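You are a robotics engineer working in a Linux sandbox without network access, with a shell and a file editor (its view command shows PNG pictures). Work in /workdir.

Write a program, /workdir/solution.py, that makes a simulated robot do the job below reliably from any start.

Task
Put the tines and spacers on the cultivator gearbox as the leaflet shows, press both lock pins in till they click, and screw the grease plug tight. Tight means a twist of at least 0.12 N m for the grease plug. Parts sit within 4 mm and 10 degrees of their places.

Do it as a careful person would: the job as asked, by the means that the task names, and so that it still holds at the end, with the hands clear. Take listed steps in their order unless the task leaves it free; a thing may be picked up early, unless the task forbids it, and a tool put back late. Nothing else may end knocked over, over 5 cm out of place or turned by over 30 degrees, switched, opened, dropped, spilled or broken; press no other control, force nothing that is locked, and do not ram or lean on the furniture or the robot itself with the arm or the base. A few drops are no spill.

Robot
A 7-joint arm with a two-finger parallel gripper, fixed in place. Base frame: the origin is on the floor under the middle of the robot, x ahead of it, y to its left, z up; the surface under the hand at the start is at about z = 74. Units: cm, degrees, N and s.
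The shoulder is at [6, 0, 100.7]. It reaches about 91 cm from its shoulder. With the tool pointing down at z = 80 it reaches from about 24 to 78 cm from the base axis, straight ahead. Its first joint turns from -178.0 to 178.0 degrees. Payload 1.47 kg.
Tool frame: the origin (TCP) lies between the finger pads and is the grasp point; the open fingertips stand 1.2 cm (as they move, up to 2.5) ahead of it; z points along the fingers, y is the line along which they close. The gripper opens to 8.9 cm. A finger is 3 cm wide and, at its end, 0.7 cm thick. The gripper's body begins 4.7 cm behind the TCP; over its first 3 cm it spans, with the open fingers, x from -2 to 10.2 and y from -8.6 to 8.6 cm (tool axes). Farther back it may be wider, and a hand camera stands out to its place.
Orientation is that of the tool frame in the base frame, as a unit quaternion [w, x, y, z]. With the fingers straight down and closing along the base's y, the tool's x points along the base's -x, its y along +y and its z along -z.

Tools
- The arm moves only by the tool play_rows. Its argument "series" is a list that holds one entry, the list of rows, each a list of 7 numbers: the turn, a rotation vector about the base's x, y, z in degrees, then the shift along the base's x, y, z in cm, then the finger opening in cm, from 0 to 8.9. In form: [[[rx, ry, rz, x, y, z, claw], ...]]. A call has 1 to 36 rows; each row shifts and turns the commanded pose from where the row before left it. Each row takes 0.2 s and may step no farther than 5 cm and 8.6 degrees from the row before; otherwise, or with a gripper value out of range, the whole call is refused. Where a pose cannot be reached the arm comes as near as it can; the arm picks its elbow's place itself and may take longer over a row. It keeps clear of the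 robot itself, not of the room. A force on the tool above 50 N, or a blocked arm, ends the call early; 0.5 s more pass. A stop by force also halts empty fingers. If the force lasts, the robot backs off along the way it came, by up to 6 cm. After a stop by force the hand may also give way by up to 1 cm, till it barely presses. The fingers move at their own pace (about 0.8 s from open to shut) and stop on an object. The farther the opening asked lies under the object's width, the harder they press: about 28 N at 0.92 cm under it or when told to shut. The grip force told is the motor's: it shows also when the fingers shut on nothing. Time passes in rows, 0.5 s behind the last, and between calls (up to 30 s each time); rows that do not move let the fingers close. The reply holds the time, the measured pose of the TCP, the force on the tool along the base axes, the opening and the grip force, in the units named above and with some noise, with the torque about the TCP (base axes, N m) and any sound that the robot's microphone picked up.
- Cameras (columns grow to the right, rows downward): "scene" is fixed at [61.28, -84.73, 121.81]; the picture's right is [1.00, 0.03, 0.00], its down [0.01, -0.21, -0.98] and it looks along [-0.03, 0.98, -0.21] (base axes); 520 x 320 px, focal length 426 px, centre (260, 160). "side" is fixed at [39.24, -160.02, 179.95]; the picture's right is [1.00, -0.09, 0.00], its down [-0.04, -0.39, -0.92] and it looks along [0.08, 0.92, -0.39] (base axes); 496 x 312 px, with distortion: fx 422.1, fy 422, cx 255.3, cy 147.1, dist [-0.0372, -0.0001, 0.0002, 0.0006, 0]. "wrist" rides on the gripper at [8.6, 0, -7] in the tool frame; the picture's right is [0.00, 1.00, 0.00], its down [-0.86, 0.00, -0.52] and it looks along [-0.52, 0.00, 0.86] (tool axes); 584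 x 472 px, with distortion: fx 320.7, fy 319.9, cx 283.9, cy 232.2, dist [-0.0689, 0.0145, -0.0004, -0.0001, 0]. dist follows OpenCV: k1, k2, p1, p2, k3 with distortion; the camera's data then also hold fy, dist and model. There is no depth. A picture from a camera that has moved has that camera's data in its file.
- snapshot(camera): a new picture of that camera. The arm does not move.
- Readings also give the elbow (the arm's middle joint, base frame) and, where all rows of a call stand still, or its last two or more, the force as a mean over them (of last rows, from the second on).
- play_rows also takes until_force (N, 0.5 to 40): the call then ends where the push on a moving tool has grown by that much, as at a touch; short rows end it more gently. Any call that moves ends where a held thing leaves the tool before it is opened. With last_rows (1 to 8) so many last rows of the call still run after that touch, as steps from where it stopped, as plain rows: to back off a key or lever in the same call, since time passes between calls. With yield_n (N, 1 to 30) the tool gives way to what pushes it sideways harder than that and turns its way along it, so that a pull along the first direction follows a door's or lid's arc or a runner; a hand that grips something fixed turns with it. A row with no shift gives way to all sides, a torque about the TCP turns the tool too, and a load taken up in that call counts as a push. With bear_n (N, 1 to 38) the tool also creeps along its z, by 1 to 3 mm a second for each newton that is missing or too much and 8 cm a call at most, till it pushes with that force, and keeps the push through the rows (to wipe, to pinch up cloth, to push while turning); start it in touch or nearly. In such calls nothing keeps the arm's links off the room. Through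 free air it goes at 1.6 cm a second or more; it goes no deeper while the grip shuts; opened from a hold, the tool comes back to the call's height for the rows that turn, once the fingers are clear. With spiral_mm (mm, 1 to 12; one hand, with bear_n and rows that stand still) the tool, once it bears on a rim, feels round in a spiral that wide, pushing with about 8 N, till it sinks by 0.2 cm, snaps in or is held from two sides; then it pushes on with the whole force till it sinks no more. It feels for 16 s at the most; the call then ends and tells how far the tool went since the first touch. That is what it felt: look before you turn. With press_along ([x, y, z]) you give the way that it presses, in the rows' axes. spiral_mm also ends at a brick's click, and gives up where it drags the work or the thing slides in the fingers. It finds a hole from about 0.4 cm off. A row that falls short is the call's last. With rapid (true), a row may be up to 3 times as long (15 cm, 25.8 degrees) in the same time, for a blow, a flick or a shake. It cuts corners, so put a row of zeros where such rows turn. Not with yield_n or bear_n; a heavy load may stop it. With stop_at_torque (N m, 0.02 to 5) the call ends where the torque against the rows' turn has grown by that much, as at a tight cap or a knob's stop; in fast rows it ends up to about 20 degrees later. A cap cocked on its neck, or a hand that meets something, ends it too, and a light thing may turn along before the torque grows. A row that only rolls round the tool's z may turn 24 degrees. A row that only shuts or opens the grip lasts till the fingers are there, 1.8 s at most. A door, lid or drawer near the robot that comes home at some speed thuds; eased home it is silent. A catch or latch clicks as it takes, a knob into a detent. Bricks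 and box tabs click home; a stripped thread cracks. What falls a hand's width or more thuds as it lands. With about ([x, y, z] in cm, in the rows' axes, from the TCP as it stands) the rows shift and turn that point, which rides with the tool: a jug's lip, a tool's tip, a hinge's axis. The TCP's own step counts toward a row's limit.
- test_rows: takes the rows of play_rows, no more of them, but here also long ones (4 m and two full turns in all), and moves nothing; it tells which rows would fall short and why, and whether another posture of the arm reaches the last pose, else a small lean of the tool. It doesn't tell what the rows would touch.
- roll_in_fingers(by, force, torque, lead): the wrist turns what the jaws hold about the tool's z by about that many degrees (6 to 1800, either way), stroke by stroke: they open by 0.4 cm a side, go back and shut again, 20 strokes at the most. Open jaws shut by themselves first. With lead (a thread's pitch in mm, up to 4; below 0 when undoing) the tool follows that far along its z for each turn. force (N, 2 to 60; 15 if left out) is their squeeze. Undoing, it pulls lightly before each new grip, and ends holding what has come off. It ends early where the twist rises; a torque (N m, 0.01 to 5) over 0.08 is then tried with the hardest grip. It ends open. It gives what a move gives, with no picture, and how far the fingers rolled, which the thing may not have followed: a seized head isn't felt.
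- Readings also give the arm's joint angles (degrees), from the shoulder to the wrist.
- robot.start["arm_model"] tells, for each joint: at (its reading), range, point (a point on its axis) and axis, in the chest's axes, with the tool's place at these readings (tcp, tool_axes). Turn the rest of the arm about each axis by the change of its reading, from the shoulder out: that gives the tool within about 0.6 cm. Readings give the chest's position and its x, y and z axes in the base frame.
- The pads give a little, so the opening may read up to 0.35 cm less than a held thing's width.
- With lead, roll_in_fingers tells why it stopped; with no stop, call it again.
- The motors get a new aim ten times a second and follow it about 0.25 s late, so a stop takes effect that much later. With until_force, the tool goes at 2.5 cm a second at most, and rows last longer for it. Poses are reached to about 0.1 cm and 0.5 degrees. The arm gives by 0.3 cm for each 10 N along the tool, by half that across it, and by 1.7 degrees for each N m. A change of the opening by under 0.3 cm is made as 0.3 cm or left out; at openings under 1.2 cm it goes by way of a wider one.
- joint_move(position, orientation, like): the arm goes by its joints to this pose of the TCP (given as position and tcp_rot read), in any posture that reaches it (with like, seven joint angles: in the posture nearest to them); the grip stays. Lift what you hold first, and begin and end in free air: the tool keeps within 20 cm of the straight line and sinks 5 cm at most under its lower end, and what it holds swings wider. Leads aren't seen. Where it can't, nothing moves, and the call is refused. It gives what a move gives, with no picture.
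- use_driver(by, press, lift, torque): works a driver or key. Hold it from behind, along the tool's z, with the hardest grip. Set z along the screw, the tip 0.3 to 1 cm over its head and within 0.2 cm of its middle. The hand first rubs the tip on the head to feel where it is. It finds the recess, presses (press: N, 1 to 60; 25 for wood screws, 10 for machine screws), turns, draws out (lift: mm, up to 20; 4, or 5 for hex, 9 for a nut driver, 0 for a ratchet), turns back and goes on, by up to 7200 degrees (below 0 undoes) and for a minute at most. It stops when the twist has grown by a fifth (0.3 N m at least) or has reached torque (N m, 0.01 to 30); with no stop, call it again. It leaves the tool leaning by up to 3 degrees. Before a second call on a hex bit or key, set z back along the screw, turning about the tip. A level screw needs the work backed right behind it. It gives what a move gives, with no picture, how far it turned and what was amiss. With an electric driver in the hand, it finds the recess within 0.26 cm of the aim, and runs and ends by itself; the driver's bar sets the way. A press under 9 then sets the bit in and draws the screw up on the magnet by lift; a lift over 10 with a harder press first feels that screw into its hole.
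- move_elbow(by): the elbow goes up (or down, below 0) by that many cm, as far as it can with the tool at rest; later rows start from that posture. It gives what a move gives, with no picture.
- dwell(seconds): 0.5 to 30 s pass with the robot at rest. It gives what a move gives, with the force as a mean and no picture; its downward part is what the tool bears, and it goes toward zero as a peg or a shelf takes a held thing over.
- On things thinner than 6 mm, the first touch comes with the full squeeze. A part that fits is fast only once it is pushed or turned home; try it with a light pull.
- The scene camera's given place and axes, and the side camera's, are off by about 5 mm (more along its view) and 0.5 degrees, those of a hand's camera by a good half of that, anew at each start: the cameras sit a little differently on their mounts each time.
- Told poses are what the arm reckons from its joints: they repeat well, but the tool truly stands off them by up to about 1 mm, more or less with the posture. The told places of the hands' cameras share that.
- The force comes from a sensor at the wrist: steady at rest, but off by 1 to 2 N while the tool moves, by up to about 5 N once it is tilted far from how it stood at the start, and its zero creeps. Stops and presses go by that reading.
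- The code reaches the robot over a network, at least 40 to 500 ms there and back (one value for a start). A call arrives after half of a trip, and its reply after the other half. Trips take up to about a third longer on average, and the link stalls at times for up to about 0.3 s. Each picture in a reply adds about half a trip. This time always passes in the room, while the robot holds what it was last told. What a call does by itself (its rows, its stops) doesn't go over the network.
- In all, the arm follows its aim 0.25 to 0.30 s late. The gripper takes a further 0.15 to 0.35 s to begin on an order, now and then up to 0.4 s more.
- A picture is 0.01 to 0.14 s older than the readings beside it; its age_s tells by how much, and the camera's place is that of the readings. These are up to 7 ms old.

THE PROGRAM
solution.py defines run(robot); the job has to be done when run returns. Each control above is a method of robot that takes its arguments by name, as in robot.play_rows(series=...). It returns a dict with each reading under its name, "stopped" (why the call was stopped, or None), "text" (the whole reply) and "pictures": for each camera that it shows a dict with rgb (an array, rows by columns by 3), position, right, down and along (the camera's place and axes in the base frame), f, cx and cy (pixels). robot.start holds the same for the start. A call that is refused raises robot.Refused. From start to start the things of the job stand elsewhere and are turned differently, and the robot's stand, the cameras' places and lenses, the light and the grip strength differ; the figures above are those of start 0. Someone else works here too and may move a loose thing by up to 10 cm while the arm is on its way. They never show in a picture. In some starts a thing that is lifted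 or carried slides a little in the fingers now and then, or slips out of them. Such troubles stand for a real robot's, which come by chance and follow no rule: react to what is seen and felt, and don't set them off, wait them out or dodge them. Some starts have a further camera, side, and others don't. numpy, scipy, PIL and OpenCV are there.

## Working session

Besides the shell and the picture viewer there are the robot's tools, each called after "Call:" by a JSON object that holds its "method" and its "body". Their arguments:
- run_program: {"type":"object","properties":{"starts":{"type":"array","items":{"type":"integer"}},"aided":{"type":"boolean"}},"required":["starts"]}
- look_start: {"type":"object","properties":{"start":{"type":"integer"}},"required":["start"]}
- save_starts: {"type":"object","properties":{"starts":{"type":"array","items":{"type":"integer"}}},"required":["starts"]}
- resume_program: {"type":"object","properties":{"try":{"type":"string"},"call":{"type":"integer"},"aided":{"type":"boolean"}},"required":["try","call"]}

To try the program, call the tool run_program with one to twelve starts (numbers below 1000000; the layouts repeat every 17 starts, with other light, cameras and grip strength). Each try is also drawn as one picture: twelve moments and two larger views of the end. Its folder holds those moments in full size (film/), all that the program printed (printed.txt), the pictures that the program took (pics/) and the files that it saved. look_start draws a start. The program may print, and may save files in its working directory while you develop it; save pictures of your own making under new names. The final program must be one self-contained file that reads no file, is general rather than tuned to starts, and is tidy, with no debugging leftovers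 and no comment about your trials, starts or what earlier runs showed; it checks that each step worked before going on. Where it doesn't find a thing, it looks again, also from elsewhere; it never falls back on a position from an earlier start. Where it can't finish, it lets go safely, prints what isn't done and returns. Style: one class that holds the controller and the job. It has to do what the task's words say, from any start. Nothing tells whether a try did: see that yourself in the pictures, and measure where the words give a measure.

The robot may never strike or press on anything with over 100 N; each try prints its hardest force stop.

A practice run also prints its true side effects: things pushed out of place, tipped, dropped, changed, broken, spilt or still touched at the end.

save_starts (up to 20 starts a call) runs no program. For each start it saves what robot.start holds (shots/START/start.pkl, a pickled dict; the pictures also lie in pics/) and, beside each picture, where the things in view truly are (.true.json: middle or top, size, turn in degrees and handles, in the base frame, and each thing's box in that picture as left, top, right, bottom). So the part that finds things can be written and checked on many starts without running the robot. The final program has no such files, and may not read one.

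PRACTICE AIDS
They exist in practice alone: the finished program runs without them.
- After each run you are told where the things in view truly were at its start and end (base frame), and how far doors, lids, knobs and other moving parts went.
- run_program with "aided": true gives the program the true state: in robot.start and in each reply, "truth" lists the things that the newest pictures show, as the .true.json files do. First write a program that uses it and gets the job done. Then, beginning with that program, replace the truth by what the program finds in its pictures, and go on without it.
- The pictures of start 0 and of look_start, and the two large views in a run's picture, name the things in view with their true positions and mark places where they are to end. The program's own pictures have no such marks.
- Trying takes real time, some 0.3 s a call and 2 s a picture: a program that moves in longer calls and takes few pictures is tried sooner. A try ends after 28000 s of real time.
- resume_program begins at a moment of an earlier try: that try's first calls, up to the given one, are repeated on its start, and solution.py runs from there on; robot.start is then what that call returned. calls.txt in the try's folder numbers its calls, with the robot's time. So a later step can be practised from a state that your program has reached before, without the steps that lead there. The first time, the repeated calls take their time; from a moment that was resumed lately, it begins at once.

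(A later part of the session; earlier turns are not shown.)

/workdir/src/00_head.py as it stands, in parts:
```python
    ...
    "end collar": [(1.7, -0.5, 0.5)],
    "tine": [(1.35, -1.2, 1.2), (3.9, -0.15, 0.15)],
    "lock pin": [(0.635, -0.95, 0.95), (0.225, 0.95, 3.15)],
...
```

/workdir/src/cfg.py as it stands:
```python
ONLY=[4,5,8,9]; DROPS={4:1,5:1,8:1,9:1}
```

```bash
cd /workdir && cat src/20_vision.py
```

```text
    # ---------------------------------------------------------------- pictures

    def look(self):
        self.rest()
        return self.new_view(self.robot.snapshot(camera="wrist"))

    def new_view(self, reply):
        """The wrist picture of a reply, free of distortion, and the pixels that the hand hides in it."""
        picture = reply["pictures"]["wrist"]
        K = np.array([[picture["f"], 0, picture["cx"]], [0, picture.get("fy", picture["f"]), picture["cy"]], [0, 0, 1]])
        view = SimpleNamespace(rgb=cv2.undistort(picture["rgb"].astype(np.float32), K, np.array(picture.get("dist", np.zeros(5)))),
                               focal=K.diagonal()[:2], centre=K[:2, 2], position=np.array(picture["position"]),
                               axes=Rotation.from_matrix(np.column_stack([picture[k] for k in ("right", "down", "along")])).as_matrix())
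        view.hand = np.zeros(view.rgb.shape[:2], np.uint8)
        position, R = self.pose
        for piece in finger_pieces(self.reply["width"]):
            fill(view.hand, self.project(view, position + piece @ R.T))
        return view

    def camera(self, view):
        """The camera's pose in the board frame, corrected for how it sits on its mount."""
        return (self.axes.T @ (view.position + view.axes @ self.mount[:3] - self.origin),
                self.axes.T @ view.axes @ turn(self.mount[3:], 1))

    def project(self, view, points):
        position, R = self.camera(view)
        local = (points - position) @ R
        return local[..., :2] / np.maximum(local[..., 2:], 0.5) * view.focal + view.centre

    def on_level(self, view, pixels, height):
        position, R = self.camera(view)
        rays = np.insert((pixels - view.centre) / view.focal, 2, 1, axis=-1) @ R.T
        return position + rays * (height - position[2]) / np.minimum(rays[..., 2:], -1e-3)

    def sample(self, view, image, points, outside=0):
        """The image's values at a two-dimensional array of points."""
        pixels = self.project(view, points).astype(np.float32)
        return cv2.remap(image, pixels, None, cv2.INTER_LINEAR, borderValue=outside)

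    # ---------------------------------------------------------------- finding the board

    def match_plate(self, view, reach, step, turns):
        """Move the board frame to where the gearbox's blue foot plate fits best; returns how well it does."""
        red, green, blue = cv2.split(cv2.GaussianBlur(view.rgb, (0, 0), 1) + 4)
        vote = np.clip(np.minimum(blue / green - 1.05, blue / red - 1.1) * 12, -1, 1) * (view.hand == 0)
        level = lambda half: np.dstack([*np.meshgrid(*[np.arange(-half, half + 0.01, step)] * 2), np.ones([round(2 * half / step) + 1] * 2)])
        votes, best = self.sample(view, vote.astype(np.float32), level(reach + 20)), (-np.inf,)
        for degrees in turns:
            x, y, _ = cv2.split(abs(level(20) @ turn(Z, degrees)))
            out = np.maximum(x - 13, y - 7)
            inside, around = (out < 0.01) & (out > -3) & (x > 4), (out > 0.01) & (out < 3) & (x > 4)
            scores = cv2.matchTemplate(votes, np.float32(inside / inside.sum() - around / around.sum()), cv2.TM_CCORR)
            _, score, _, corner = cv2.minMaxLoc(scores)
            best = max(best, (score / 2, degrees, corner))
        score, degrees, corner = best
        self.origin = self.origin + self.axes @ np.r_[np.multiply(corner, step) - reach, 0]
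        self.axes = self.axes @ turn(Z, degrees)
        if self.axes[:, 1] @ (self.origin - self.joint_points[0]) < 0:
            self.axes = self.axes @ turn(Z, 180)
        return score

    def find_hole(self, view, middle, half, search):
        """The pixel in the middle of a dark hole in a level face, or None. Unequal halves make it a slot."""
        res, rim = 0.04, 0.3
        grey = view.rgb.mean(2)
        steps = np.arange(-round((max(half) + rim) / res), round((max(half) + rim) / res) + 1) * res
        wide = np.arange(-round(search / res) - len(steps) // 2, round(search / res) + len(steps) // 2 + 1) * res
        patch = middle + np.dstack([*np.meshgrid(wide, wide), np.zeros([len(wide)] * 2)])
        if angle(unit(self.camera(view)[0] - middle), Z) > 44 or self.sample(view, view.hand, patch, 1).mean() > 0.2:
            return None
        slot = half[0] != half[1]
        outline = lambda x, y: np.maximum(abs(x) / half[0], abs(y) / half[1]) if slot else np.hypot(x, y) / half[0]
        size = outline(*np.meshgrid(steps, steps))
        scores = cv2.matchTemplate(self.sample(view, grey, patch), cv2.GaussianBlur(np.float32(size > 1), (0, 0), 1.2),
                                   cv2.TM_CCOEFF_NORMED, mask=np.float32(size < 1 + rim / max(half)))
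        _, score, _, (column, row) = cv2.minMaxLoc(np.nan_to_num(scores, posinf=0, neginf=0))
        found = patch[row + len(steps) // 2, column + len(steps) // 2]
        t, across = np.arange(32) * np.pi / 16, np.linspace(-0.2, 0.2, 41)
        rays = np.column_stack([np.cos(t), np.sin(t), 0 * t])
        terms = np.column_stack([rays[:, :2], np.ones(32), np.cos(2 * t)])
        for _ in range(3):
            profile = self.sample(view, grey, found + rays[:, None] * (1 / outline(*rays.T[:2])[:, None] + across)[..., None])
            rise = np.maximum(np.gradient(cv2.GaussianBlur(profile, (9, 1), 2), axis=1), 0) ** 3
            offsets = rise @ across / (rise.sum(1) + 1e-9)
            shift = np.linalg.lstsq(terms, offsets, rcond=None)[0]
            found = found + (*shift[:2], 0)
        return self.project(view, found) if score > 0.75 and np.std(offsets - terms @ shift) < 0.04 else None

    def calibrate(self, views):
        """Fit the board's pose and the camera's mount to the holes in the views; returns the sightings that agree."""
        start = np.r_[self.origin, rotvec(self.axes)[2], np.zeros(6)]
        leeway = np.array([2, 2, 0.1, 2, 0.3, 0.3, 0.6, 0.4, 0.4, 0.4])
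        start[2] = BOARD_HEIGHT

        def misses(x):
            self.origin, self.axes, self.mount = x[:3], turn(Z, x[3]), x[4:]
            apart = [(self.project(view, hole) - pixel) / view.focal * np.linalg.norm(hole - self.camera(view)[0])
                     for view, hole, pixel in seen]
            return np.r_[np.ravel(apart) / 0.03, (x - start) / leeway]

        for search in (1.0, 0.4):
            seen = [(view, np.array(hole), self.find_hole(view, np.array(hole), half, search)) for view in views for hole, half in HOLES
                    if half[0] == half[1] or abs(unit(self.camera(view)[0] - hole)[0]) < 0.3]
            seen = [sighting for sighting in seen if sighting[2] is not None]
            errors = misses(least_squares(misses, np.r_[self.origin, rotvec(self.axes)[2], self.mount], loss="cauchy").x)
        return int((np.hypot(*errors[:-10].reshape(-1, 2).T) < 2.5).sum())

    def view_from(self, place, angles):
        """The view from a place, or None if the arm cannot get there."""
        pose = (np.array(place, float), hand(*angles))
        if self.strain(pose) == np.inf:
            return None
        self.travel(pose, 8.9)
        return self.look()

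    def find_board(self):
        """Find the foot plate from where the hand is, else from further places round the robot."""
        start, view = np.array(self.reply["position"]), self.new_view(self.reply)
        for bearing in (0, 0, 30, -30, 60, -60, 90, -90):
            self.origin, self.axes = np.r_[(turn(Z, bearing) @ start)[:2], BOARD_HEIGHT], np.eye(3)
            if view is None:
                self.swing_to((40 * Z, hand(np.degrees(np.arctan2(*self.origin[1::-1])), -31)))
                view = self.look()
            if self.match_plate(view, 70, 1.0, range(0, 180, 5)) > 0.3:
                view = self.view_from(*SURVEY[0])
                if view and self.match_plate(view, 20, 0.5, range(-30, 31, 3)) > 0.45:
                    self.match_plate(view, 1, 0.125, np.arange(-3, 3.1, 0.5))
                    return view
            view = None
        raise RuntimeError("the gearbox is nowhere to be seen")

    def survey(self):
        """Find the board, measure it, and find the pins and the plug on it."""
        views = [self.find_board()]
        self.balance_colours(views[0])
        for count, viewpoint in enumerate(SEARCH[1:], 2):
            views += filter(None, [self.view_from(*viewpoint)])
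            if count >= len(SURVEY) and self.calibrate(views) >= 9:
                break
        else:
            raise RuntimeError("the holes of the gearbox and the board are not seen well enough")
        pegs = [part for part in self.parts if part.kind in PEGS]
        for part in reversed(pegs):
            score, pose = self.find(part, views)[0]
            part.pose = pose if score > SURE[part.kind] else None
        for part in pegs:
            if part.pose is None:
                self.search(part)
        if pegs[0].pose[0][0] < pegs[1].pose[0][0]:
            pegs[0].pose, pegs[1].pose = pegs[1].pose, pegs[0].pose
```

```bash
cd /workdir && cat src/22_parts.py
```

```text
    # ---------------------------------------------------------------- seeing parts

    def balance_colours(self, view):
        """Take the board's wood as the measure of light and colour."""
        bare = grid((-24, 24), (-11, -8), (0, 0), step=0.5)[None]
        self.wood = np.median(self.sample(view, view.rgb, bare)[self.sample(view, view.hand, bare, 1) == 0], axis=0)

    def tone(self, view):
        return np.log((cv2.GaussianBlur(view.rgb, (0, 0), 0.7) + 8) / (self.wood + 8)).astype(np.float32)

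    def evidence(self, view, part, position=None):
        """For each colour of a part, where the view shows it (up to 1), does not (down to -1), or cannot tell (0).

        Other things of a like colour say nothing for it, and those in front of the position nothing against it."""
        eye, R = self.camera(view)
        things = self.fixtures + [(p.pose[0] + piece @ p.pose[1].T, COLOURS[p.kind][n % len(COLOURS[p.kind])])
                                  for p in self.parts if p is not part and p.pose is not None
                                  for n, piece in enumerate(self.pieces[p.kind])]
        things = [(piece, colour, depth) for piece, colour in things for depth in [((piece - eye) @ R[:, 2]).min()] if depth > 1]

        def covered(chosen, with_hand):
            mask = view.hand * np.uint8(with_hand)
            for piece in chosen:
                fill(mask, self.project(view, piece))
            return cv2.dilate(mask, np.ones((4, 4))) > 0

        tone = self.tone(view)
        reach = np.inf if position is None else (position - eye) @ R[:, 2] + 1
        hidden, votes = covered([piece for piece, _, depth in things if depth < reach and piece[:, 2].max() > 1], True), []
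        for colour in COLOURS[part.kind]:
            vote = likeness(tone, colour)
            alike = covered([piece for piece, other, _ in things if other in ALIKE[colour]], "black" in ALIKE[colour])
            sure = np.maximum(likeness(tone, "deep blue"), 0) if colour == "blue" else 0
            votes.append(np.where(vote > 0, np.where(alike, sure, vote), vote * ~hidden).astype(np.float32))
        return votes, hidden

    def windows(self, views, part, position):
        found = [self.window(view, part, position) for view in views]
        return sorted(filter(None, found), key=lambda window: -window.shown)[:4]

    def window(self, view, part, position):
        """The square of a view's evidence round a part at a position, or None if that is out of sight."""
        eye, R = self.camera(view)
        depth, middle = (position - eye) @ R[:, 2], self.project(view, position)
        if depth < 4 or (middle < -20).any() or (middle > np.add(view.hand.shape[::-1], 20)).any():
            return None
        kind, (votes, hidden) = part.kind, self.evidence(view, part, position)
        size = 160 if kind == "tine" else 64
        half = view.focal[0] * (1.2 * np.linalg.norm(self.points[kind], axis=1).max() + 0.9) / depth
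        scale = size / (2 * half)
        warp = np.column_stack([np.eye(2) * scale, (size - 1) / 2 - middle * scale])

        def cut(image, **options):
            return cv2.warpAffine(cv2.GaussianBlur(image, (0, 0), 0.3 / scale), warp, (size, size), **options)

        votes = np.dstack([cut(vote) for vote in votes])
        return SimpleNamespace(view=view, eye=eye, R=R, focal=view.focal * scale * 4, size=size, votes=votes,
                               tone=self.tone(view), hidden=np.uint8(hidden), shown=np.maximum(votes[..., 0], 0).sum(),
                               centre=(view.centre - middle) * scale * 4 + (4 * size - 1) / 2)

    def draw(self, window, kind, pose):
        """The part's silhouette in a window, one layer for each of its colours."""
        R, shift = pose[1].T @ window.R, (pose[0] - window.eye) @ window.R

        def pixels(points):
            local = points @ R + shift
            return local[:, :2] / np.maximum(local[:, 2:], 0.5) * window.focal + window.centre

        layers = np.zeros((len(COLOURS[kind]), 4 * window.size, 4 * window.size), np.uint8)
        for n, piece in enumerate(self.pieces[kind]):
            fill(layers[n % len(layers)], pixels(piece), 255)
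        if kind not in PEGS:
            ends = np.split(pixels(prism(BORE, *SHAPES[kind][0][1:])).astype(np.float32), 2)
            area, through = cv2.intersectConvexConvex(*map(cv2.convexHull, ends))
            if area > 1:
                fill(layers[0], through[:, 0], 0)
        layers[1:] &= ~layers[0]
        return np.dstack([cv2.resize(layer, (window.size,) * 2, interpolation=cv2.INTER_AREA) for layer in layers]) / np.float32(255)

    def agreement(self, windows, kind, pose):
        """How well the silhouette fits the part's colour in the windows, at best 1."""
        scores, weights = [0.0], [1e-6]
        for window in windows:
            shape = self.draw(window, kind, pose)
            band = np.atleast_3d(cv2.dilate(shape, np.ones((7, 7)))) - shape
            filled = (shape * window.votes - 0.5 * band * np.maximum(window.votes, 0)).sum((0, 1))
            scores.append(filled.sum() / (shape.sum() + 1))
            weights.append(window.shown ** 2)
        return np.average(scores, weights=weights)

    def edge_matches(self, window, kind, pose, reach):
        """For points on the part's edges: the point, the nearest sharp edge's pixel and normal, how far that is, and how clear."""
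        view, (points, along) = window.view, seen_edges(kind, (window.eye - pose[0]) @ pose[1])
        pixels, ahead = (self.project(view, pose[0] + p @ pose[1].T) for p in (points, points + 0.01 * along))
        free = self.sample(view, window.hidden, (pose[0] + points @ pose[1].T)[None], 1)[0] == 0
        normals, across = unit((ahead - pixels)[:, ::-1] * (1, -1)), np.arange(-9, 9.1, 0.5)
        profiles = np.exp(cv2.remap(window.tone, np.float32(pixels[:, None] + across[:, None] * normals[:, None]), None,
                                    cv2.INTER_LINEAR, borderMode=cv2.BORDER_REPLICATE))
        slopes = np.linalg.norm(np.gradient(profiles, 0.5, axis=1), axis=2)
        sharp = (slopes[:, 5:-5] - (slopes[:, :-10] + slopes[:, 10:]) / 2) / profiles[:, 5:-5].mean(2)
        peak = (slopes[:, 5:-5] >= slopes[:, 4:-6]) & (slopes[:, 5:-5] >= slopes[:, 6:-4])
        clear = np.clip(sharp / 0.12, 0, 1) * peak
        best = np.argmax(clear * np.exp(-0.5 * (across[5:-5] / reach) ** 2), axis=1)
        offsets = across[5:-5][best]
        return points, pixels + offsets[:, None] * normals, normals, offsets, clear[np.arange(len(best)), best] * free, free

    def score(self, windows, kind, pose):
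        """How well a part at a pose explains the colours and edges in the windows, at best 1."""
        if not windows:
            return 0.0
        offsets, clear, free = map(np.concatenate, zip(*[self.edge_matches(window, kind, pose, 1)[3:] for window in windows]))
        support = np.average(np.where(free, clear * np.exp(-0.5 * offsets ** 2), 0.2), weights=free + 0.3)
        return 0.65 * support + 0.35 * self.agreement(windows, kind, pose)

    def fit(self, windows, kind, pose, leeway, axes=np.eye(3), rough=True):
        """The pose near this one that fits the windows best, first by silhouettes, if it is rough, and then by edges.

        leeway is the pose's doubt along and about the axes."""
        def moved(x):
            return pose[0] + axes @ x[:3], turn(axes @ x[3:], 1) @ pose[1]

        def area_misses(x):
            wrong = [abs(window.votes) * self.draw(window, kind, moved(x)) - np.maximum(window.votes, 0) for window in windows]
            return np.concatenate([x / leeway] + [0.45 * cv2.GaussianBlur(image, (0, 0), blur).ravel() for image in wrong])

        def edge_misses(x):
            position, R = moved(x)
            return np.concatenate([x / leeway] + [
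                0.5 * np.linalg.norm(position + points @ R.T - window.eye, axis=1) / np.linalg.norm(position - window.eye) * np.sqrt(clear / (1 + (2 * offsets / reach) ** 2)) * ((self.project(window.view, position + points @ R.T) - pixels) * normals).sum(1)
                for window, (points, pixels, normals, offsets, clear, _) in zip(windows, matches)])

        def improved(misses, x):
            steps = np.diag(np.repeat((0.15, 1.0) if kind == "tine" else (0.06, 3.0), 3))[leeway > (0.02, 0.02, 0.02, 0.5, 0.5, 0.5)]
            J = np.column_stack([misses(x + step) - misses(x - step) for step in steps]) / 2
            change = np.clip(-np.linalg.solve(J.T @ J, J.T @ misses(x)), -12, 12) @ steps
            return min((x + t * change for t in (0, 0.4, 1, 2)), key=lambda x: np.square(misses(x)).sum())

        x = np.zeros(6)
        for blur in (3, 2, 2, 1.2, 1.2) * rough * (2 if kind == "tine" else 1):
            x = improved(area_misses, x)
        for reach in (4, 3, 2, 2, 1.5, 1):
            matches = [self.edge_matches(window, kind, moved(x), reach) for window in windows]
            x = improved(edge_misses, x)
        return moved(x)

    def fit_resting(self, windows, kind, pose):
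        """The best fit near a pose with the part at rest on the board or the table: (score, pose)."""
        for _ in range(3):
            before, pose = pose, settled(self.points[kind], self.fit(windows, kind, pose, ON_LEVEL))
            if abs(pose[0][2] - before[0][2]) < 0.05:
                break
        inside = kind != "tine" and sunk(pose[0] + self.points[kind] @ pose[1].T) > 0.3
        return self.score(windows, kind, pose) - 0.3 * inside, pose

    def blobs(self, view, part):
        """The places on the table where a view shows about as much of the part's colour as the part has."""
        radius, start, end = SHAPES[part.kind][-1 if part.kind == "tine" else 0]
        mask = cv2.morphologyEx(np.uint8(self.evidence(view, part)[0][0] > 0.3), cv2.MORPH_CLOSE, np.ones((3, 3)))
        _, _, boxes, middles = cv2.connectedComponentsWithStats(cv2.morphologyEx(mask, cv2.MORPH_OPEN, np.ones((4, 4))))
        places = self.on_level(view, middles[1:], min(radius, 1.2))
        areas = boxes[1:, 4] * np.square(np.linalg.norm(places - self.camera(view)[0], axis=1) / view.focal[0])
        share = areas / max(np.pi * radius ** 2, 2 * radius * (end - start))
        return places[(share > 0.2) & (share < 4) & (abs(places[:, 0]) < 52) & (places[:, 1] > -23.5) & (places[:, 1] < 21)]

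    def find_at(self, part, views, place):
        """The best fit of the part near a place, lying in any way: (score, pose)."""
        kind, windows, fits = part.kind, self.windows(views, part, place), [(0.0, None)]
        for turns in resting_turns(kind):
            guesses = [set_down(self.points[kind], (place, R)) for R in turns]
            guesses.sort(key=lambda pose: -self.agreement(windows, kind, pose))
            fits += [self.fit_resting(windows, kind, pose) for pose in guesses[:3 if kind == "tine" else 12] if windows]
        return max(fits, key=lambda fit: fit[0])

    def find(self, part, views, near=np.zeros(3), within=np.inf):
        """Fits of the part wherever the views show its colour, the best first: (score, pose)."""
        places = []
        for place in (place for view in views for place in self.blobs(view, part)):
            if np.linalg.norm((place - near)[:2]) < within and all(np.linalg.norm(place - other) > 1 for other in places):
                places.append(place)
        return sorted([self.find_at(part, views, place) for place in places] + [(0.0, None)], key=lambda fit: -fit[0])

    def close_views(self, part, place):
        """Two views of a place from near and from different sides, where there are such."""
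        obstacles, views, sights = self.obstacles(part), [], []
        tree, far = cKDTree(obstacles), 10 * (part.kind == "tine")
        for distance, tilt, heading in ((d + far, t, h) for d in (19, 25, 31) for t in (0, -20, 15) for h in (90, 0, 180, 45, 135, -45, -135, -90)):
            R = hand(heading, tilt)
            sight = R @ (-0.52, 0, 0.86)
            pose = (place - distance * sight - R @ (8.6, 0, -7), R)
            if (len(views) < 2 and all(angle(sight, other) > 35 for other in sights) and self.clearance(pose, 8.9, obstacles) > 1.5
                    and tree.query(place - np.arange(3, distance, 0.5)[:, None] * sight)[0].min() > 1 and self.strain(pose) < 2):
                views.append(self.view_from(pose[0], (heading, tilt)))
                sights.append(sight)
        return views

    def examine(self, part, guess):
        """Look from near at what may be the part; True if it is, with its pose noted."""
        part.pose, kind = guess, part.kind
        views, part.pose = self.close_views(part, guess[0]), None
        fits = [self.find(part, views, guess[0], 3)[0], self.find_at(part, views, guess[0])]
        for pose in filter(None, [max(fits, key=lambda fit: fit[0])[1], guess]):
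            windows = self.windows(views, part, pose[0])
            propped = self.fit(windows, kind, pose, ANYHOW)
            fits.append((self.score(windows, kind, propped) - 0.06, propped))
        score, pose = max(fits, key=lambda fit: fit[0])
        if score > SURE[kind]:
            part.pose, part.mounted = pose, self.off_seat(part, pose[0]) < 0.45 and abs(pose[1][:, 0] @ part.way) > 0.93
        return score > SURE[kind]

    @staticmethod
    def off_seat(part, position):
        """How far a position is from the way between a part's mouth and its seat."""
        depth = np.clip((position - part.mouth) @ part.way, 0.3, (part.seat - part.mouth) @ part.way)
        return np.linalg.norm(part.mouth + depth * part.way - position)

    def search(self, part):
        """Look for a part from place after place, beginning near where it was last."""
        if self.off_seat(part, part.last[0]) < 2 and self.examine(part, part.last):
            return
        views, examined = [], []
        for viewpoint in sorted(SEARCH, key=lambda viewpoint: np.linalg.norm((viewpoint[0] - part.last[0])[:2])):
            views += filter(None, [self.view_from(*viewpoint)])
            for score, pose in self.find(part, views[-3:])[:3]:
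                if score > SURE[part.kind] - 0.02 * len(views) and all(np.linalg.norm(pose[0] - other) > 1.5 for other in examined):
                    examined.append(pose[0])
                    if self.examine(part, pose):
                        return
        raise RuntimeError("the %s is nowhere to be seen" % part.name)

    def locate(self, part):
        """Look at a part from where the hand is and bring its pose up to date; None if it is not there."""
        view, kind, before = self.look(), part.kind, part.pose
        windows = self.windows([view], part, before[0])
        pose = self.fit(windows, kind, before, ON_LEVEL)
        score = self.score(windows, kind, pose)
        if before is part.home:
            pose = before if np.linalg.norm(pose[0] - before[0]) < 0.6 else pose
        elif kind != "tine" and not part.mounted:
            other, lying = self.find(part, [view], before[0], 2.5)[0]
            score, pose = (other, lying) if other > score + 0.08 else (score, pose)
        part.pose, part.last = pose if score > 0.55 * SURE[kind] else None, before

    def see_held(self, part, least):
        """Look at the held part, and note how it sits in the fingers if that is more than least from what was thought."""
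        before, (position, R), kind = self.held_pose(), self.pose, part.kind
        windows = self.windows([self.look()], part, before[0])
        across = unit(np.cross(Z + 0.01 * R[:, 2], R[:, 1]))
        axes = np.column_stack([across, R[:, 1], np.cross(across, R[:, 1])])
        fits = [(self.score(windows, kind, pose) - 0.06 * rough, pose)
                for rough in (False, True) for pose in [self.fit(windows, kind, before, IN_HAND, axes, rough)]]
        score, pose = max(fits, key=lambda fit: fit[0])
        apart = max(np.linalg.norm(pose[0] - before[0]), np.linalg.norm(rotvec(pose[1] @ before[1].T)) / 25)
        if apart > least and score > 0.6 * SURE[kind]:
            part.hold = SimpleNamespace(at=R.T @ (pose[0] - position), R=R.T @ pose[1], width=part.hold.width)
```

```bash
cd /workdir && cat src/30_plan.py
```

```text
    # ---------------------------------------------------------------- choosing a hold

    @staticmethod
    def stand_off(kind):
        return 8.0 if kind == "tine" else 4.0

    def backed_off(self, pose, kind):
        return pose[0] - self.stand_off(kind) * pose[1][:, 2], pose[1]

    @staticmethod
    def lift(part):
        return (0.0 if part.mounted else 5.5 if part.kind == "tine" else 3.0) * Z

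    def best_pose(self, kind, hold, place, opening, obstacles, way):
        """The easiest tool pose that has a part at a place, with room to back off and to go a way: (cost, pose)."""
        best = (np.inf, None)
        turns = [place[1] @ turn(X, spin) @ hold.R.T for spin in ([0] if kind == "tine" else range(0, 360, 10))]
        for R in sorted(turns, key=lambda R: R[2, 2]):
            pose, lean = (place[0] - R @ hold.at, R), angle(-R[:, 2], Z)
            cost = (lean / 60) ** 2
            if lean > 66 or cost >= best[0]:
                break
            if min(self.headroom(pose, width) for width in (opening, hold.width)) < 0.08:
                continue
            gap = min(self.clearance(pose, width, obstacles) for width in (opening, hold.width))
            if gap < 0.08:
                continue
            near = [(pose[0] + t * step, R) for step in (way, -self.stand_off(kind) * R[:, 2]) for t in (0.3, 0.6, 1)]
            room = min(self.clearance(other, opening, obstacles) for other in near)
            cost += 2 * max(0, 0.6 - gap) + max(0, 1 - room)
            if room > 0.08 and cost < best[0]:
                best = min(best, (cost + max(self.strain(other) for other in (pose, near[2], near[5])), pose), key=lambda option: option[0])
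        return best

    def takes(self, part, pose, holds, obstacles, swing=0):
        """The ways to take a part that lies at a pose, the easiest first; the closing fingers may have to swing it round."""
        found, R = [], turn(Z, swing) @ pose[1]
        lies = [(pose[0], R)] + [(pose[0], R @ turn(Z, 180))] * (part.kind not in PEGS + ("tine",))
        for hold, lie in ((hold, lie) for hold in holds for lie in lies):
            best = SimpleNamespace(cost=np.inf)
            for play, risk in ((1.6, 0), (1.0, 0.5), (0.55, 1.2)):
                opening = hold.width + play + abs(swing) / 22
                if hold.cost + risk < best.cost:
                    cost, pick = self.best_pose(part.kind, hold, lie, opening, obstacles, self.lift(part))
                    if hold.cost + risk + cost < best.cost:
                        best = SimpleNamespace(cost=hold.cost + risk + cost, hold=hold, pick=pick, opening=opening, swing=swing)
            found += [best] * int(best.cost < np.inf)
        return sorted(found, key=lambda take: take.cost)

    def plan(self, part, takes, places, way, obstacles):
        """The easiest pair of a take and one of the places, given as (cost, pose), to bring the part to; or None."""
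        best, least = None, np.inf
        for take, (extra, place) in ((take, place) for take in takes for place in places):
            if take.cost + extra < least:
                cost, put = self.best_pose(part.kind, take.hold, place, take.hold.width + 1.0, obstacles, way)
                cost += take.cost + extra + (np.linalg.norm(rotvec(put[1] @ take.pick[1].T)) / 240 if put else 0)
                if cost < least:
                    best, least = SimpleNamespace(take=take, put=put, place=place, cost=cost), cost
        return best

    def plan_fitting(self, part, obstacles):
        takes = self.takes(part, part.pose, [hold for hold in self.holds[part.kind] if hold.fitting], obstacles)
        if part.kind in PEGS:
            proud = 1.4 if part.kind == "lock pin" else 0.0
            return self.plan(part, takes, [(0, (part.seat + proud * Z, frame_along(-Z)))], 3 * Z, obstacles)
        turns = [np.eye(3), turn(Z, 180)] if part.kind == "tine" else [frame_along(part.way)]
        return self.plan(part, takes, [(0, (part.seat, R)) for R in turns], part.mouth - part.way - part.seat, obstacles)

    def plan_aside(self, part):
        obstacles = self.obstacles(part)
        takes = self.takes(part, part.pose, self.holds[part.kind], obstacles)
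        if not takes and part.kind != "tine":
            holds = [hold for hold in self.holds[part.kind] if hold.width == self.holds[part.kind][0].width]
            takes = [take for swing in (15, -15, 30, -30, 45, -45) for take in self.takes(part, part.pose, holds, obstacles, swing)]
        return self.plan(part, takes[:25], self.rest_places(part), self.lift(part), obstacles) if takes else None

    def obstacles_in_turn(self, part):
        """What will be in the way of a part when its turn has come."""
        stack = [other for other in self.parts if part.kind in PEGS and other.kind not in PEGS]
        return np.vstack([self.obstacles(part, *stack)] + [other.seat + self.points[other.kind] for other in stack])

    def rest_places(self, part):
        """Free places to lay a part down, with the cost of taking it from there to fit it: (cost, pose)."""
        if part.kind == "tine":
            return [(abs(spin) / 40, (part.home[0] + 0.1 * Z, turn(X, spin) @ turn(Z, face))) for spin in range(-120, 121, 60) for face in (0, 180)]
        points, obstacles = self.points[part.kind], self.obstacles_in_turn(part)
        tree, spots = cKDTree(np.vstack([self.obstacles(part), obstacles])), []
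        for spot in sorted(grid((-15, 15), (-15, -13), (1, 1), step=1), key=lambda spot: -tree.query(spot)[0]):
            if len(spots) < 4 and all(np.linalg.norm(spot - other) > 3 for other in spots):
                spots.append(spot)
        turns = [frame_along(-Z)] * (part.kind != "lock pin") + [turn(Z, heading) for heading in range(0, 360, 30)] * (part.kind in PEGS)
        holds, places = [hold for hold in self.holds[part.kind] if hold.fitting], []
        for spot, R in ((spot, R) for spot in spots for R in turns):
            pose = set_down(points, (spot - 0.8 * R[:, 0] * (part.kind == "lock pin"), R))
            placed = pose[0] + points @ R.T
            if tree.query(placed)[0].min() > 0.5 and not floor_height(placed).any():
                places += [(take.cost, (pose[0] + 0.03 * Z, R)) for take in self.takes(part, pose, holds[:4 if part.kind == "lock pin" else 10], obstacles)[:1]]
        places += [(0.0, (part.home[0] + 0.1 * Z, part.home[1]))] if part.home else []
        return sorted(places, key=lambda place: place[0])[:14]
```

```bash
cd /workdir && cat src/40_job.py
```

```text
    # ---------------------------------------------------------------- handling

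    def tool_for(self, part, place, near):
        """The tool pose, turned as little as may be from near, that has the held part at a place."""
        if part.kind == "tine":
            R = place[1] @ part.hold.R.T
        else:
            now, wanted = near @ part.hold.R[:, 0], place[1][:, 0]
            if part.kind not in PEGS and now @ wanted < 0:
                wanted = -wanted
            R = turn(unit(np.cross(now, wanted)), angle(now, wanted)) @ near
        return place[0] - R @ part.hold.at, R

    def choose(self, part, obstacles):
        """A plan that fits the part among the obstacles, else one that lays it down in a better way."""
        fitting = self.plan_fitting(part, obstacles)
        aside = None if part.mounted or fitting and fitting.cost < 4 + 2 * part.moves else self.plan_aside(part)
        if aside and (not fitting or aside.take.cost < fitting.take.cost):
            return aside, False
        return fitting, True

    def approach(self, part, early):
        """Bring the open hand before a part and see that it is there; returns the plan, whether that fits it, and the grip's pose."""
        for _ in range(6):
            if part.pose is None:
                self.search(part)
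            if part.kind in PEGS and part.mounted:
                return None, True, None
            plan, fits = self.choose(part, self.obstacles_in_turn(part) if early else self.obstacles(part))
            if plan is None or early and fits:
                return plan, fits, None
            before, take = part.pose, plan.take
            self.travel(self.backed_off(take.pick, part.kind), take.opening)
            self.locate(part)
            if part.pose and np.linalg.norm(part.pose[0] - before[0]) < 0.7 and angle(part.pose[1][:, 0], before[1][:, 0]) < 15:
                part.hold = take.hold
                pose = self.tool_for(part, (part.pose[0], turn(Z, take.swing) @ part.pose[1]), take.pick[1])
                if self.clearance(pose, take.opening, self.obstacles(part)) > 0:
                    return plan, fits, pose
        raise RuntimeError("it is not where it was just seen")

    def grip(self, part, pose):
        """Go the last way to a pose, close the fingers on the part and lift it."""
        self.free_move((pose[0] - 1.8 * pose[1][:, 2], pose[1]))
        for _ in range(2):
            if not self.move(pose, step=0.5, until_force=5) or np.linalg.norm(self.pose[0] - pose[0]) < 0.2:
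                break
        else:
            self.leave_unknown(part, "the fingers met something on the way down")
        opening, width = self.opening, self.set_fingers(part.hold.width - 1.0)
        if not max(0.12, part.hold.width - 0.35) < width < part.hold.width + 0.25:
            self.set_fingers(opening)
            self.leave_unknown(part, "the fingers closed to %.2f cm, they do not have it" % width)
        self.held = part
        self.free_move((pose[0] + self.lift(part), pose[1]), step=1.5)

    def leave_unknown(self, part, reason):
        self.move(self.backed_off(self.pose, part.kind), step=2.0)
        self.lose(part)
        raise RuntimeError(reason)

    def carry(self, part, place, near, least=0.4):
        """Bring the held part to a place in free air, by how it is seen to sit in the fingers."""
        self.travel(self.tool_for(part, place, near))
        if abs(self.reply["width"] - part.hold.width) > 0.4:
            raise RuntimeError("it has turned over in the fingers")
        self.see_held(part, least)
        self.settle_at(self.tool_for(part, place, near))

    def let_go(self):
        part = self.held
        part.pose, self.held = self.held_pose(), None
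        self.set_fingers(self.reply["width"] + 1.0)
        self.free_move(self.backed_off(self.pose, part.kind), step=2.0)

    def lay_down(self, part, plan):
        self.carry(part, (plan.place[0] + self.lift(part), plan.place[1]), plan.put[1])
        self.move(self.tool_for(part, plan.place, plan.put[1]), step=0.5, until_force=3)
        self.let_go()
        part.moves += 1
        part.pose = plan.place
        self.locate(part)

    def free_hand(self):
        """Lay down what the fingers still hold."""
        part = self.held
        if part and not part.mounted:
            take = SimpleNamespace(cost=0, hold=part.hold, pick=self.pose)
            plan = self.plan(part, [take], self.rest_places(part), self.lift(part), self.obstacles())
            if plan and abs(self.reply["width"] - part.hold.width) < 0.4:
                return self.lay_down(part, plan)
            self.travel((np.array([5.0 if self.pose[0][0] > 0 else -5.0, -14, 16]), hand(90 if self.held.kind == "tine" else 0)))
            self.shift(-16 * Z, step=0.5, until_force=3)
        if part:
            self.let_go()
            self.lose(part)

    def fetch(self, part, early=False):
        """Take a part in a hold that it can be fitted with, laying it down anew first where there is none.

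        Early, it only sees to it that there will be such a hold when the part's turn has come."""
        for _ in range(4):
            plan, fits, pose = self.approach(part, early)
            if part.kind in PEGS and part.mounted or plan and early and fits:
                return plan
            if plan is None:
                self.clear_round(part)
            else:
                self.grip(part, pose)
                if fits:
                    return plan
                self.lay_down(part, plan)
        raise RuntimeError("it cannot be laid so that it can be fitted")

    def clear_round(self, part):
        """Move a loose neighbour that keeps the fingers from a part."""
        for other in self.parts:
            if other.kind in PEGS and other is not part and other.pose and not other.mounted and np.linalg.norm(other.pose[0] - part.pose[0]) < 7:
                plan = self.plan_aside(other)
                if plan:
                    self.travel(self.backed_off(plan.take.pick, other.kind), plan.take.opening)
                    self.locate(other)
                    if other.pose and np.linalg.norm(other.pose[0] - plan.take.pick[0] - plan.take.pick[1] @ plan.take.hold.at) < 0.7:
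                        other.hold = plan.take.hold
                        self.grip(other, self.tool_for(other, other.pose, plan.take.pick[1]))
                        self.lay_down(other, plan)
                    return
        raise RuntimeError("the fingers cannot get at it where it lies")

    # ---------------------------------------------------------------- the job

    def feel_in(self, part, plan, gap, depth, push):
        """From a gap before its mouth, put the held part that deep on the shaft or into its hole."""
        def gone():
            return (self.held_pose()[0] - part.mouth) @ part.way

        for least in (0.4, 0.1, 0.1):
            self.carry(part, (part.mouth - gap * part.way, plan.place[1]), plan.put[1], least)
            for attempt in range(3):
                if attempt == 2:
                    self.rest(30, bear_n=8, spiral_mm=5, press_along=(self.axes @ part.way).tolist())
                if gone() < depth:
                    self.shift(part.way * (depth + 0.7 - gone()), step=0.2, until_force=push)
                if gone() > depth:
                    part.mounted = True
                    return
            self.shift(-part.way * (gap + gone()), step=0.5)
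        raise RuntimeError("it does not go in")

    def slide_on(self, part):
        plan = self.fetch(part)
        if not part.mounted:
            self.feel_in(part, plan, 0.9, 0.9, 6)
        for options in ({"until_force": 8}, {"until_force": 8}, {"until_force": 12, "yield_n": 2}):
            self.shift(part.way * ((part.seat - self.held_pose()[0]) @ part.way + 0.3), step=0.5, **options)
            short = (part.seat - self.held_pose()[0]) @ part.way
            if short < 0.15:
                break
        self.let_go()
        part.pose = (part.seat - max(short, 0) * part.way, plan.place[1])
        if short > 0.3:
            raise RuntimeError("it stopped %.1f cm short of its place" % short)

    def set_in(self, part):
        """Stand a peg in its hole, unless it is there."""
        plan = self.fetch(part)
        if self.held:
            self.feel_in(part, plan, 0.6, 0.25 if part.kind == "lock pin" else 0.2, 4)
            self.let_go()

    def lock_pin(self, part):
        self.set_in(part)
        top = part.seat + 0.95 * Z
        above = (top + (2.6 + fingertip(0)) * Z + 0.7 * part.side * X, hand(0 if part.side > 0 else 180))
        self.travel(above, 0.0)
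        for attempt in range(4):
            self.heard = ""
            self.settle_at(above)
            self.shift(-2.9 * Z, step=0.3, until_force=3)
            proud = self.pose[0][2] - fingertip(0) - top[2]
            if proud < -0.2:
                self.shift(3 * Z, step=1.5)
                self.lose(part)
                raise RuntimeError("it is not in its hole any more")
            if attempt < 2:
                self.shift(-(proud + 1.4) * Z, step=0.1, until_force=36, yield_n=2)
            else:
                self.rest(20, bear_n=38, yield_n=2)
            self.shift(3 * Z, step=1.5)
            if "snap" in self.heard or "click" in self.heard:
                part.pose = (part.seat, frame_along(-Z))
                return
        raise RuntimeError("it does not click")

    def screw_plug(self, part):
        self.set_in(part)
        grip = (np.r_[part.seat[:2], part.pose[0][2] + fingertip(2.5) - 0.5], hand(90))
        self.travel((grip[0] + 3 * Z, grip[1]), 4.0)
        self.settle_at(grip)
        for _ in range(4):
            stopped = self.call("roll_in_fingers", by=1440, force=15, torque=0.22, lead=1.5)
            if stopped:
                break
        sunk_by = grip[0][2] - self.pose[0][2]
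        part.pose = (part.pose[0] - sunk_by * Z, part.pose[1])
        self.set_fingers(4.5)
        self.shift(5 * Z)
        if "rose to the torque" not in (stopped or ""):
            raise RuntimeError("it did not get tight")

    def persist(self, part, step, *arguments):
        """Try a step till it works, freeing the hand after each mishap."""
        for _ in range(5):
            try:
                self.free_hand()
                return step(part, *arguments)
            except RuntimeError as trouble:
                print("%s: %s" % (part.name, trouble))
        raise RuntimeError("no success with the " + part.name)

    def run(self):
        try:
            self.survey()
            pegs = [part for part in self.parts if part.kind in PEGS]
            for part in pegs:
                self.persist(part, self.fetch, True)
            for part in self.parts:
                self.persist(part, {"lock pin": self.lock_pin, "grease plug": self.screw_plug}.get(part.kind, self.slide_on))
                part.done = True
        except RuntimeError as trouble:
            print("Stopped:", trouble)
        for last_step in (self.free_hand, lambda: self.free_move(*self.way_to(self.raised(self.pose, 30)))):
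            try:
                last_step()
            except RuntimeError as trouble:
                print("On leaving:", trouble)
        undone = [part.name for part in self.parts if not part.done]
        print("Not done: " + ", ".join(undone) if undone else "All parts are on, both pins clicked and the plug is tight.")


def run(robot):
    Assembler(robot).run()
```

```bash
cd /workdir && cp -r src src_v4 && sed -i 's/"tine": \[(1.35, -1.2, 1.2)/"tine": [(1.6, -1.2, 1.2)/' src/00_head.py && echo "ONLY=[]; DROPS={}" > src/cfg.py && ./mk.sh src/stub.py src/cfg.py && python -c "import solution" && cat t11.py dev.py | head -80
```

```text
from dev import *
r='runs/015_start24'; a=blank(pickle.load(open('shots/7/start.pkl','rb'))); a.origin,a.axes,a.mount=pickle.load(open(r+'/cal.p','rb'))
for p,q in zip(a.parts[12:],pickle.load(open(r+'/pegs.p','rb'))): p.pose=q
p=a.parts[12]; print(p.pose[0],p.pose[1][:,0],'shoulder',a.axes.T@(a.joint_points[0]-a.origin),a.joint_range)
ob=a.obstacles(p)
for h in a.holds[p.kind]:
    for spin in range(0,360,10):
        R=p.pose[1]@turn(X,spin)@h.R.T; pose=(p.pose[0]-R@h.at,R); lean=angle(-R[:,2],Z); o=h.width+0.55
        if lean<66 and a.headroom(pose,o)>0.05:
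            c=a.clearance(pose,o,ob)
            if c>-0.2:
                j=a.posture(pose); j2=a.posture(a.backed_off(pose,p.kind)); print('w%.1f'%h.width,'up',-R[:,2],'cam',R[:,0],'c %.1f'%c,None if j is None else j.round(),None if j2 is None else j2[3].round())
import os,sys,glob,pickle,time,json
os.chdir('/workdir')
exec(''.join(open(f).read() for f in sorted(glob.glob('src/[0-9]*.py'))))
np.set_printoptions(suppress=True,linewidth=200,precision=2)
START=pickle.load(open('shots/0/start.pkl','rb'))
def blank(start=None):
    return Assembler(SimpleNamespace(start=start or START))
def reply_of(d):
    p=d['origin']+d['axes']@d['pose'][0]; x,y,z,w=Rotation.from_matrix(d['axes']@d['pose'][1]).as_quat()
    return dict(position=p,tcp_rot=[w,x,y,z],width=d['width'],pictures=dict(wrist=d['pic']))
def view_of(a,f):
    d=pickle.load(open(f,'rb')); a.reply=reply_of(d); v=a.new_view(a.reply); v.d=d; v.f=f; return v
def show(ims,cols,out='v/a.png',sc=1):
    ims=[cv2.resize(np.clip(i,0,255).astype(np.uint8),None,fx=sc,fy=sc,interpolation=cv2.INTER_AREA if sc<1 else cv2.INTER_CUBIC) for i in ims]
    H=max(i.shape[0] for i in ims);W=max(i.shape[1] for i in ims)
    ims=[cv2.copyMakeBorder(i,0,H-i.shape[0]+2,0,W-i.shape[1]+2,0) for i in ims]
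    while len(ims)%cols: ims.append(ims[0]*0)
    cv2.imwrite(out,np.vstack([np.hstack(ims[i:i+cols]) for i in range(0,len(ims),cols)])[:,:,::-1])
def outline(im,mask,col=(0,255,0)):
    im=im.copy(); im[cv2.morphologyEx(np.uint8(mask>0),cv2.MORPH_GRADIENT,np.ones((2,2)))>0]=col; return im
def calibrated(run):
    a=blank(); a.origin,a.axes,a.mount=pickle.load(open(run+'/cal.p','rb')); return a
def truth(a,v):
    out=[]
    for k,c,ax,t in v.d['truth']:
        out.append((k,a.axes.T@(np.array(t['centre'])-a.origin),a.axes.T@v.d['axes']@ax))
    return out
MID={'lock pin':1.1,'grease plug':0.45}
def wins(a,views,part,pos):
    return a.windows(views,part,pos)
def win_image(a,w,kind,pose,ref=None):
    S=4*w.size; sc=w.focal[0]/w.view.focal[0]; warp=np.column_stack([np.eye(2)*sc,w.centre-w.view.centre*sc])
    im=np.clip(cv2.warpAffine(w.view.rgb,warp,(S,S),flags=cv2.INTER_CUBIC)*1.3,0,255)
    ev=np.zeros((S,S,3),np.float32); V=np.atleast_3d(cv2.resize(w.votes,(S,S))); ev[:]=(V[...,:1]+1)*127
    if V.shape[2]>1: ev[...,2]=(V[...,1]+1)*127
    for p,col in ((ref,(255,0,255)),(pose,(0,255,0))):
        if p is not None:
            m=cv2.resize(a.draw(w,kind,p).sum(2),(S,S))>0.5; im=outline(im,m,col); ev=outline(ev,m,col)
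    return cv2.resize(np.hstack([im,ev])[::-1,::-1],(400,200),interpolation=cv2.INTER_AREA)
def true_pose(a,v,kind,near):
    c=[t for t in truth(a,v) if t[0]==kind]
    if not c: return None
    k,c,ax=min(c,key=lambda t:np.linalg.norm(t[1]-near[0]))
    if kind=='tine': return c,near[1]
    if ax@near[1][:,0]<0: ax=-ax
    return c-MID.get(kind,0)*ax,frame_along(ax)
def load(f,start=None):
    "assembler in the state of a saved look"
    d=pickle.load(open(f,'rb')); st=int(f.split('start')[1].split('/')[0])
    a=blank(pickle.load(open('shots/%d/start.pkl'%(st%17),'rb')))
    a.origin,a.axes,a.mount,a.wood=d['origin'],d['axes'],d['mount'],d['wood']; a.parts=d['parts']; a.held=d['held']
    return a,view_of(a,f)
```

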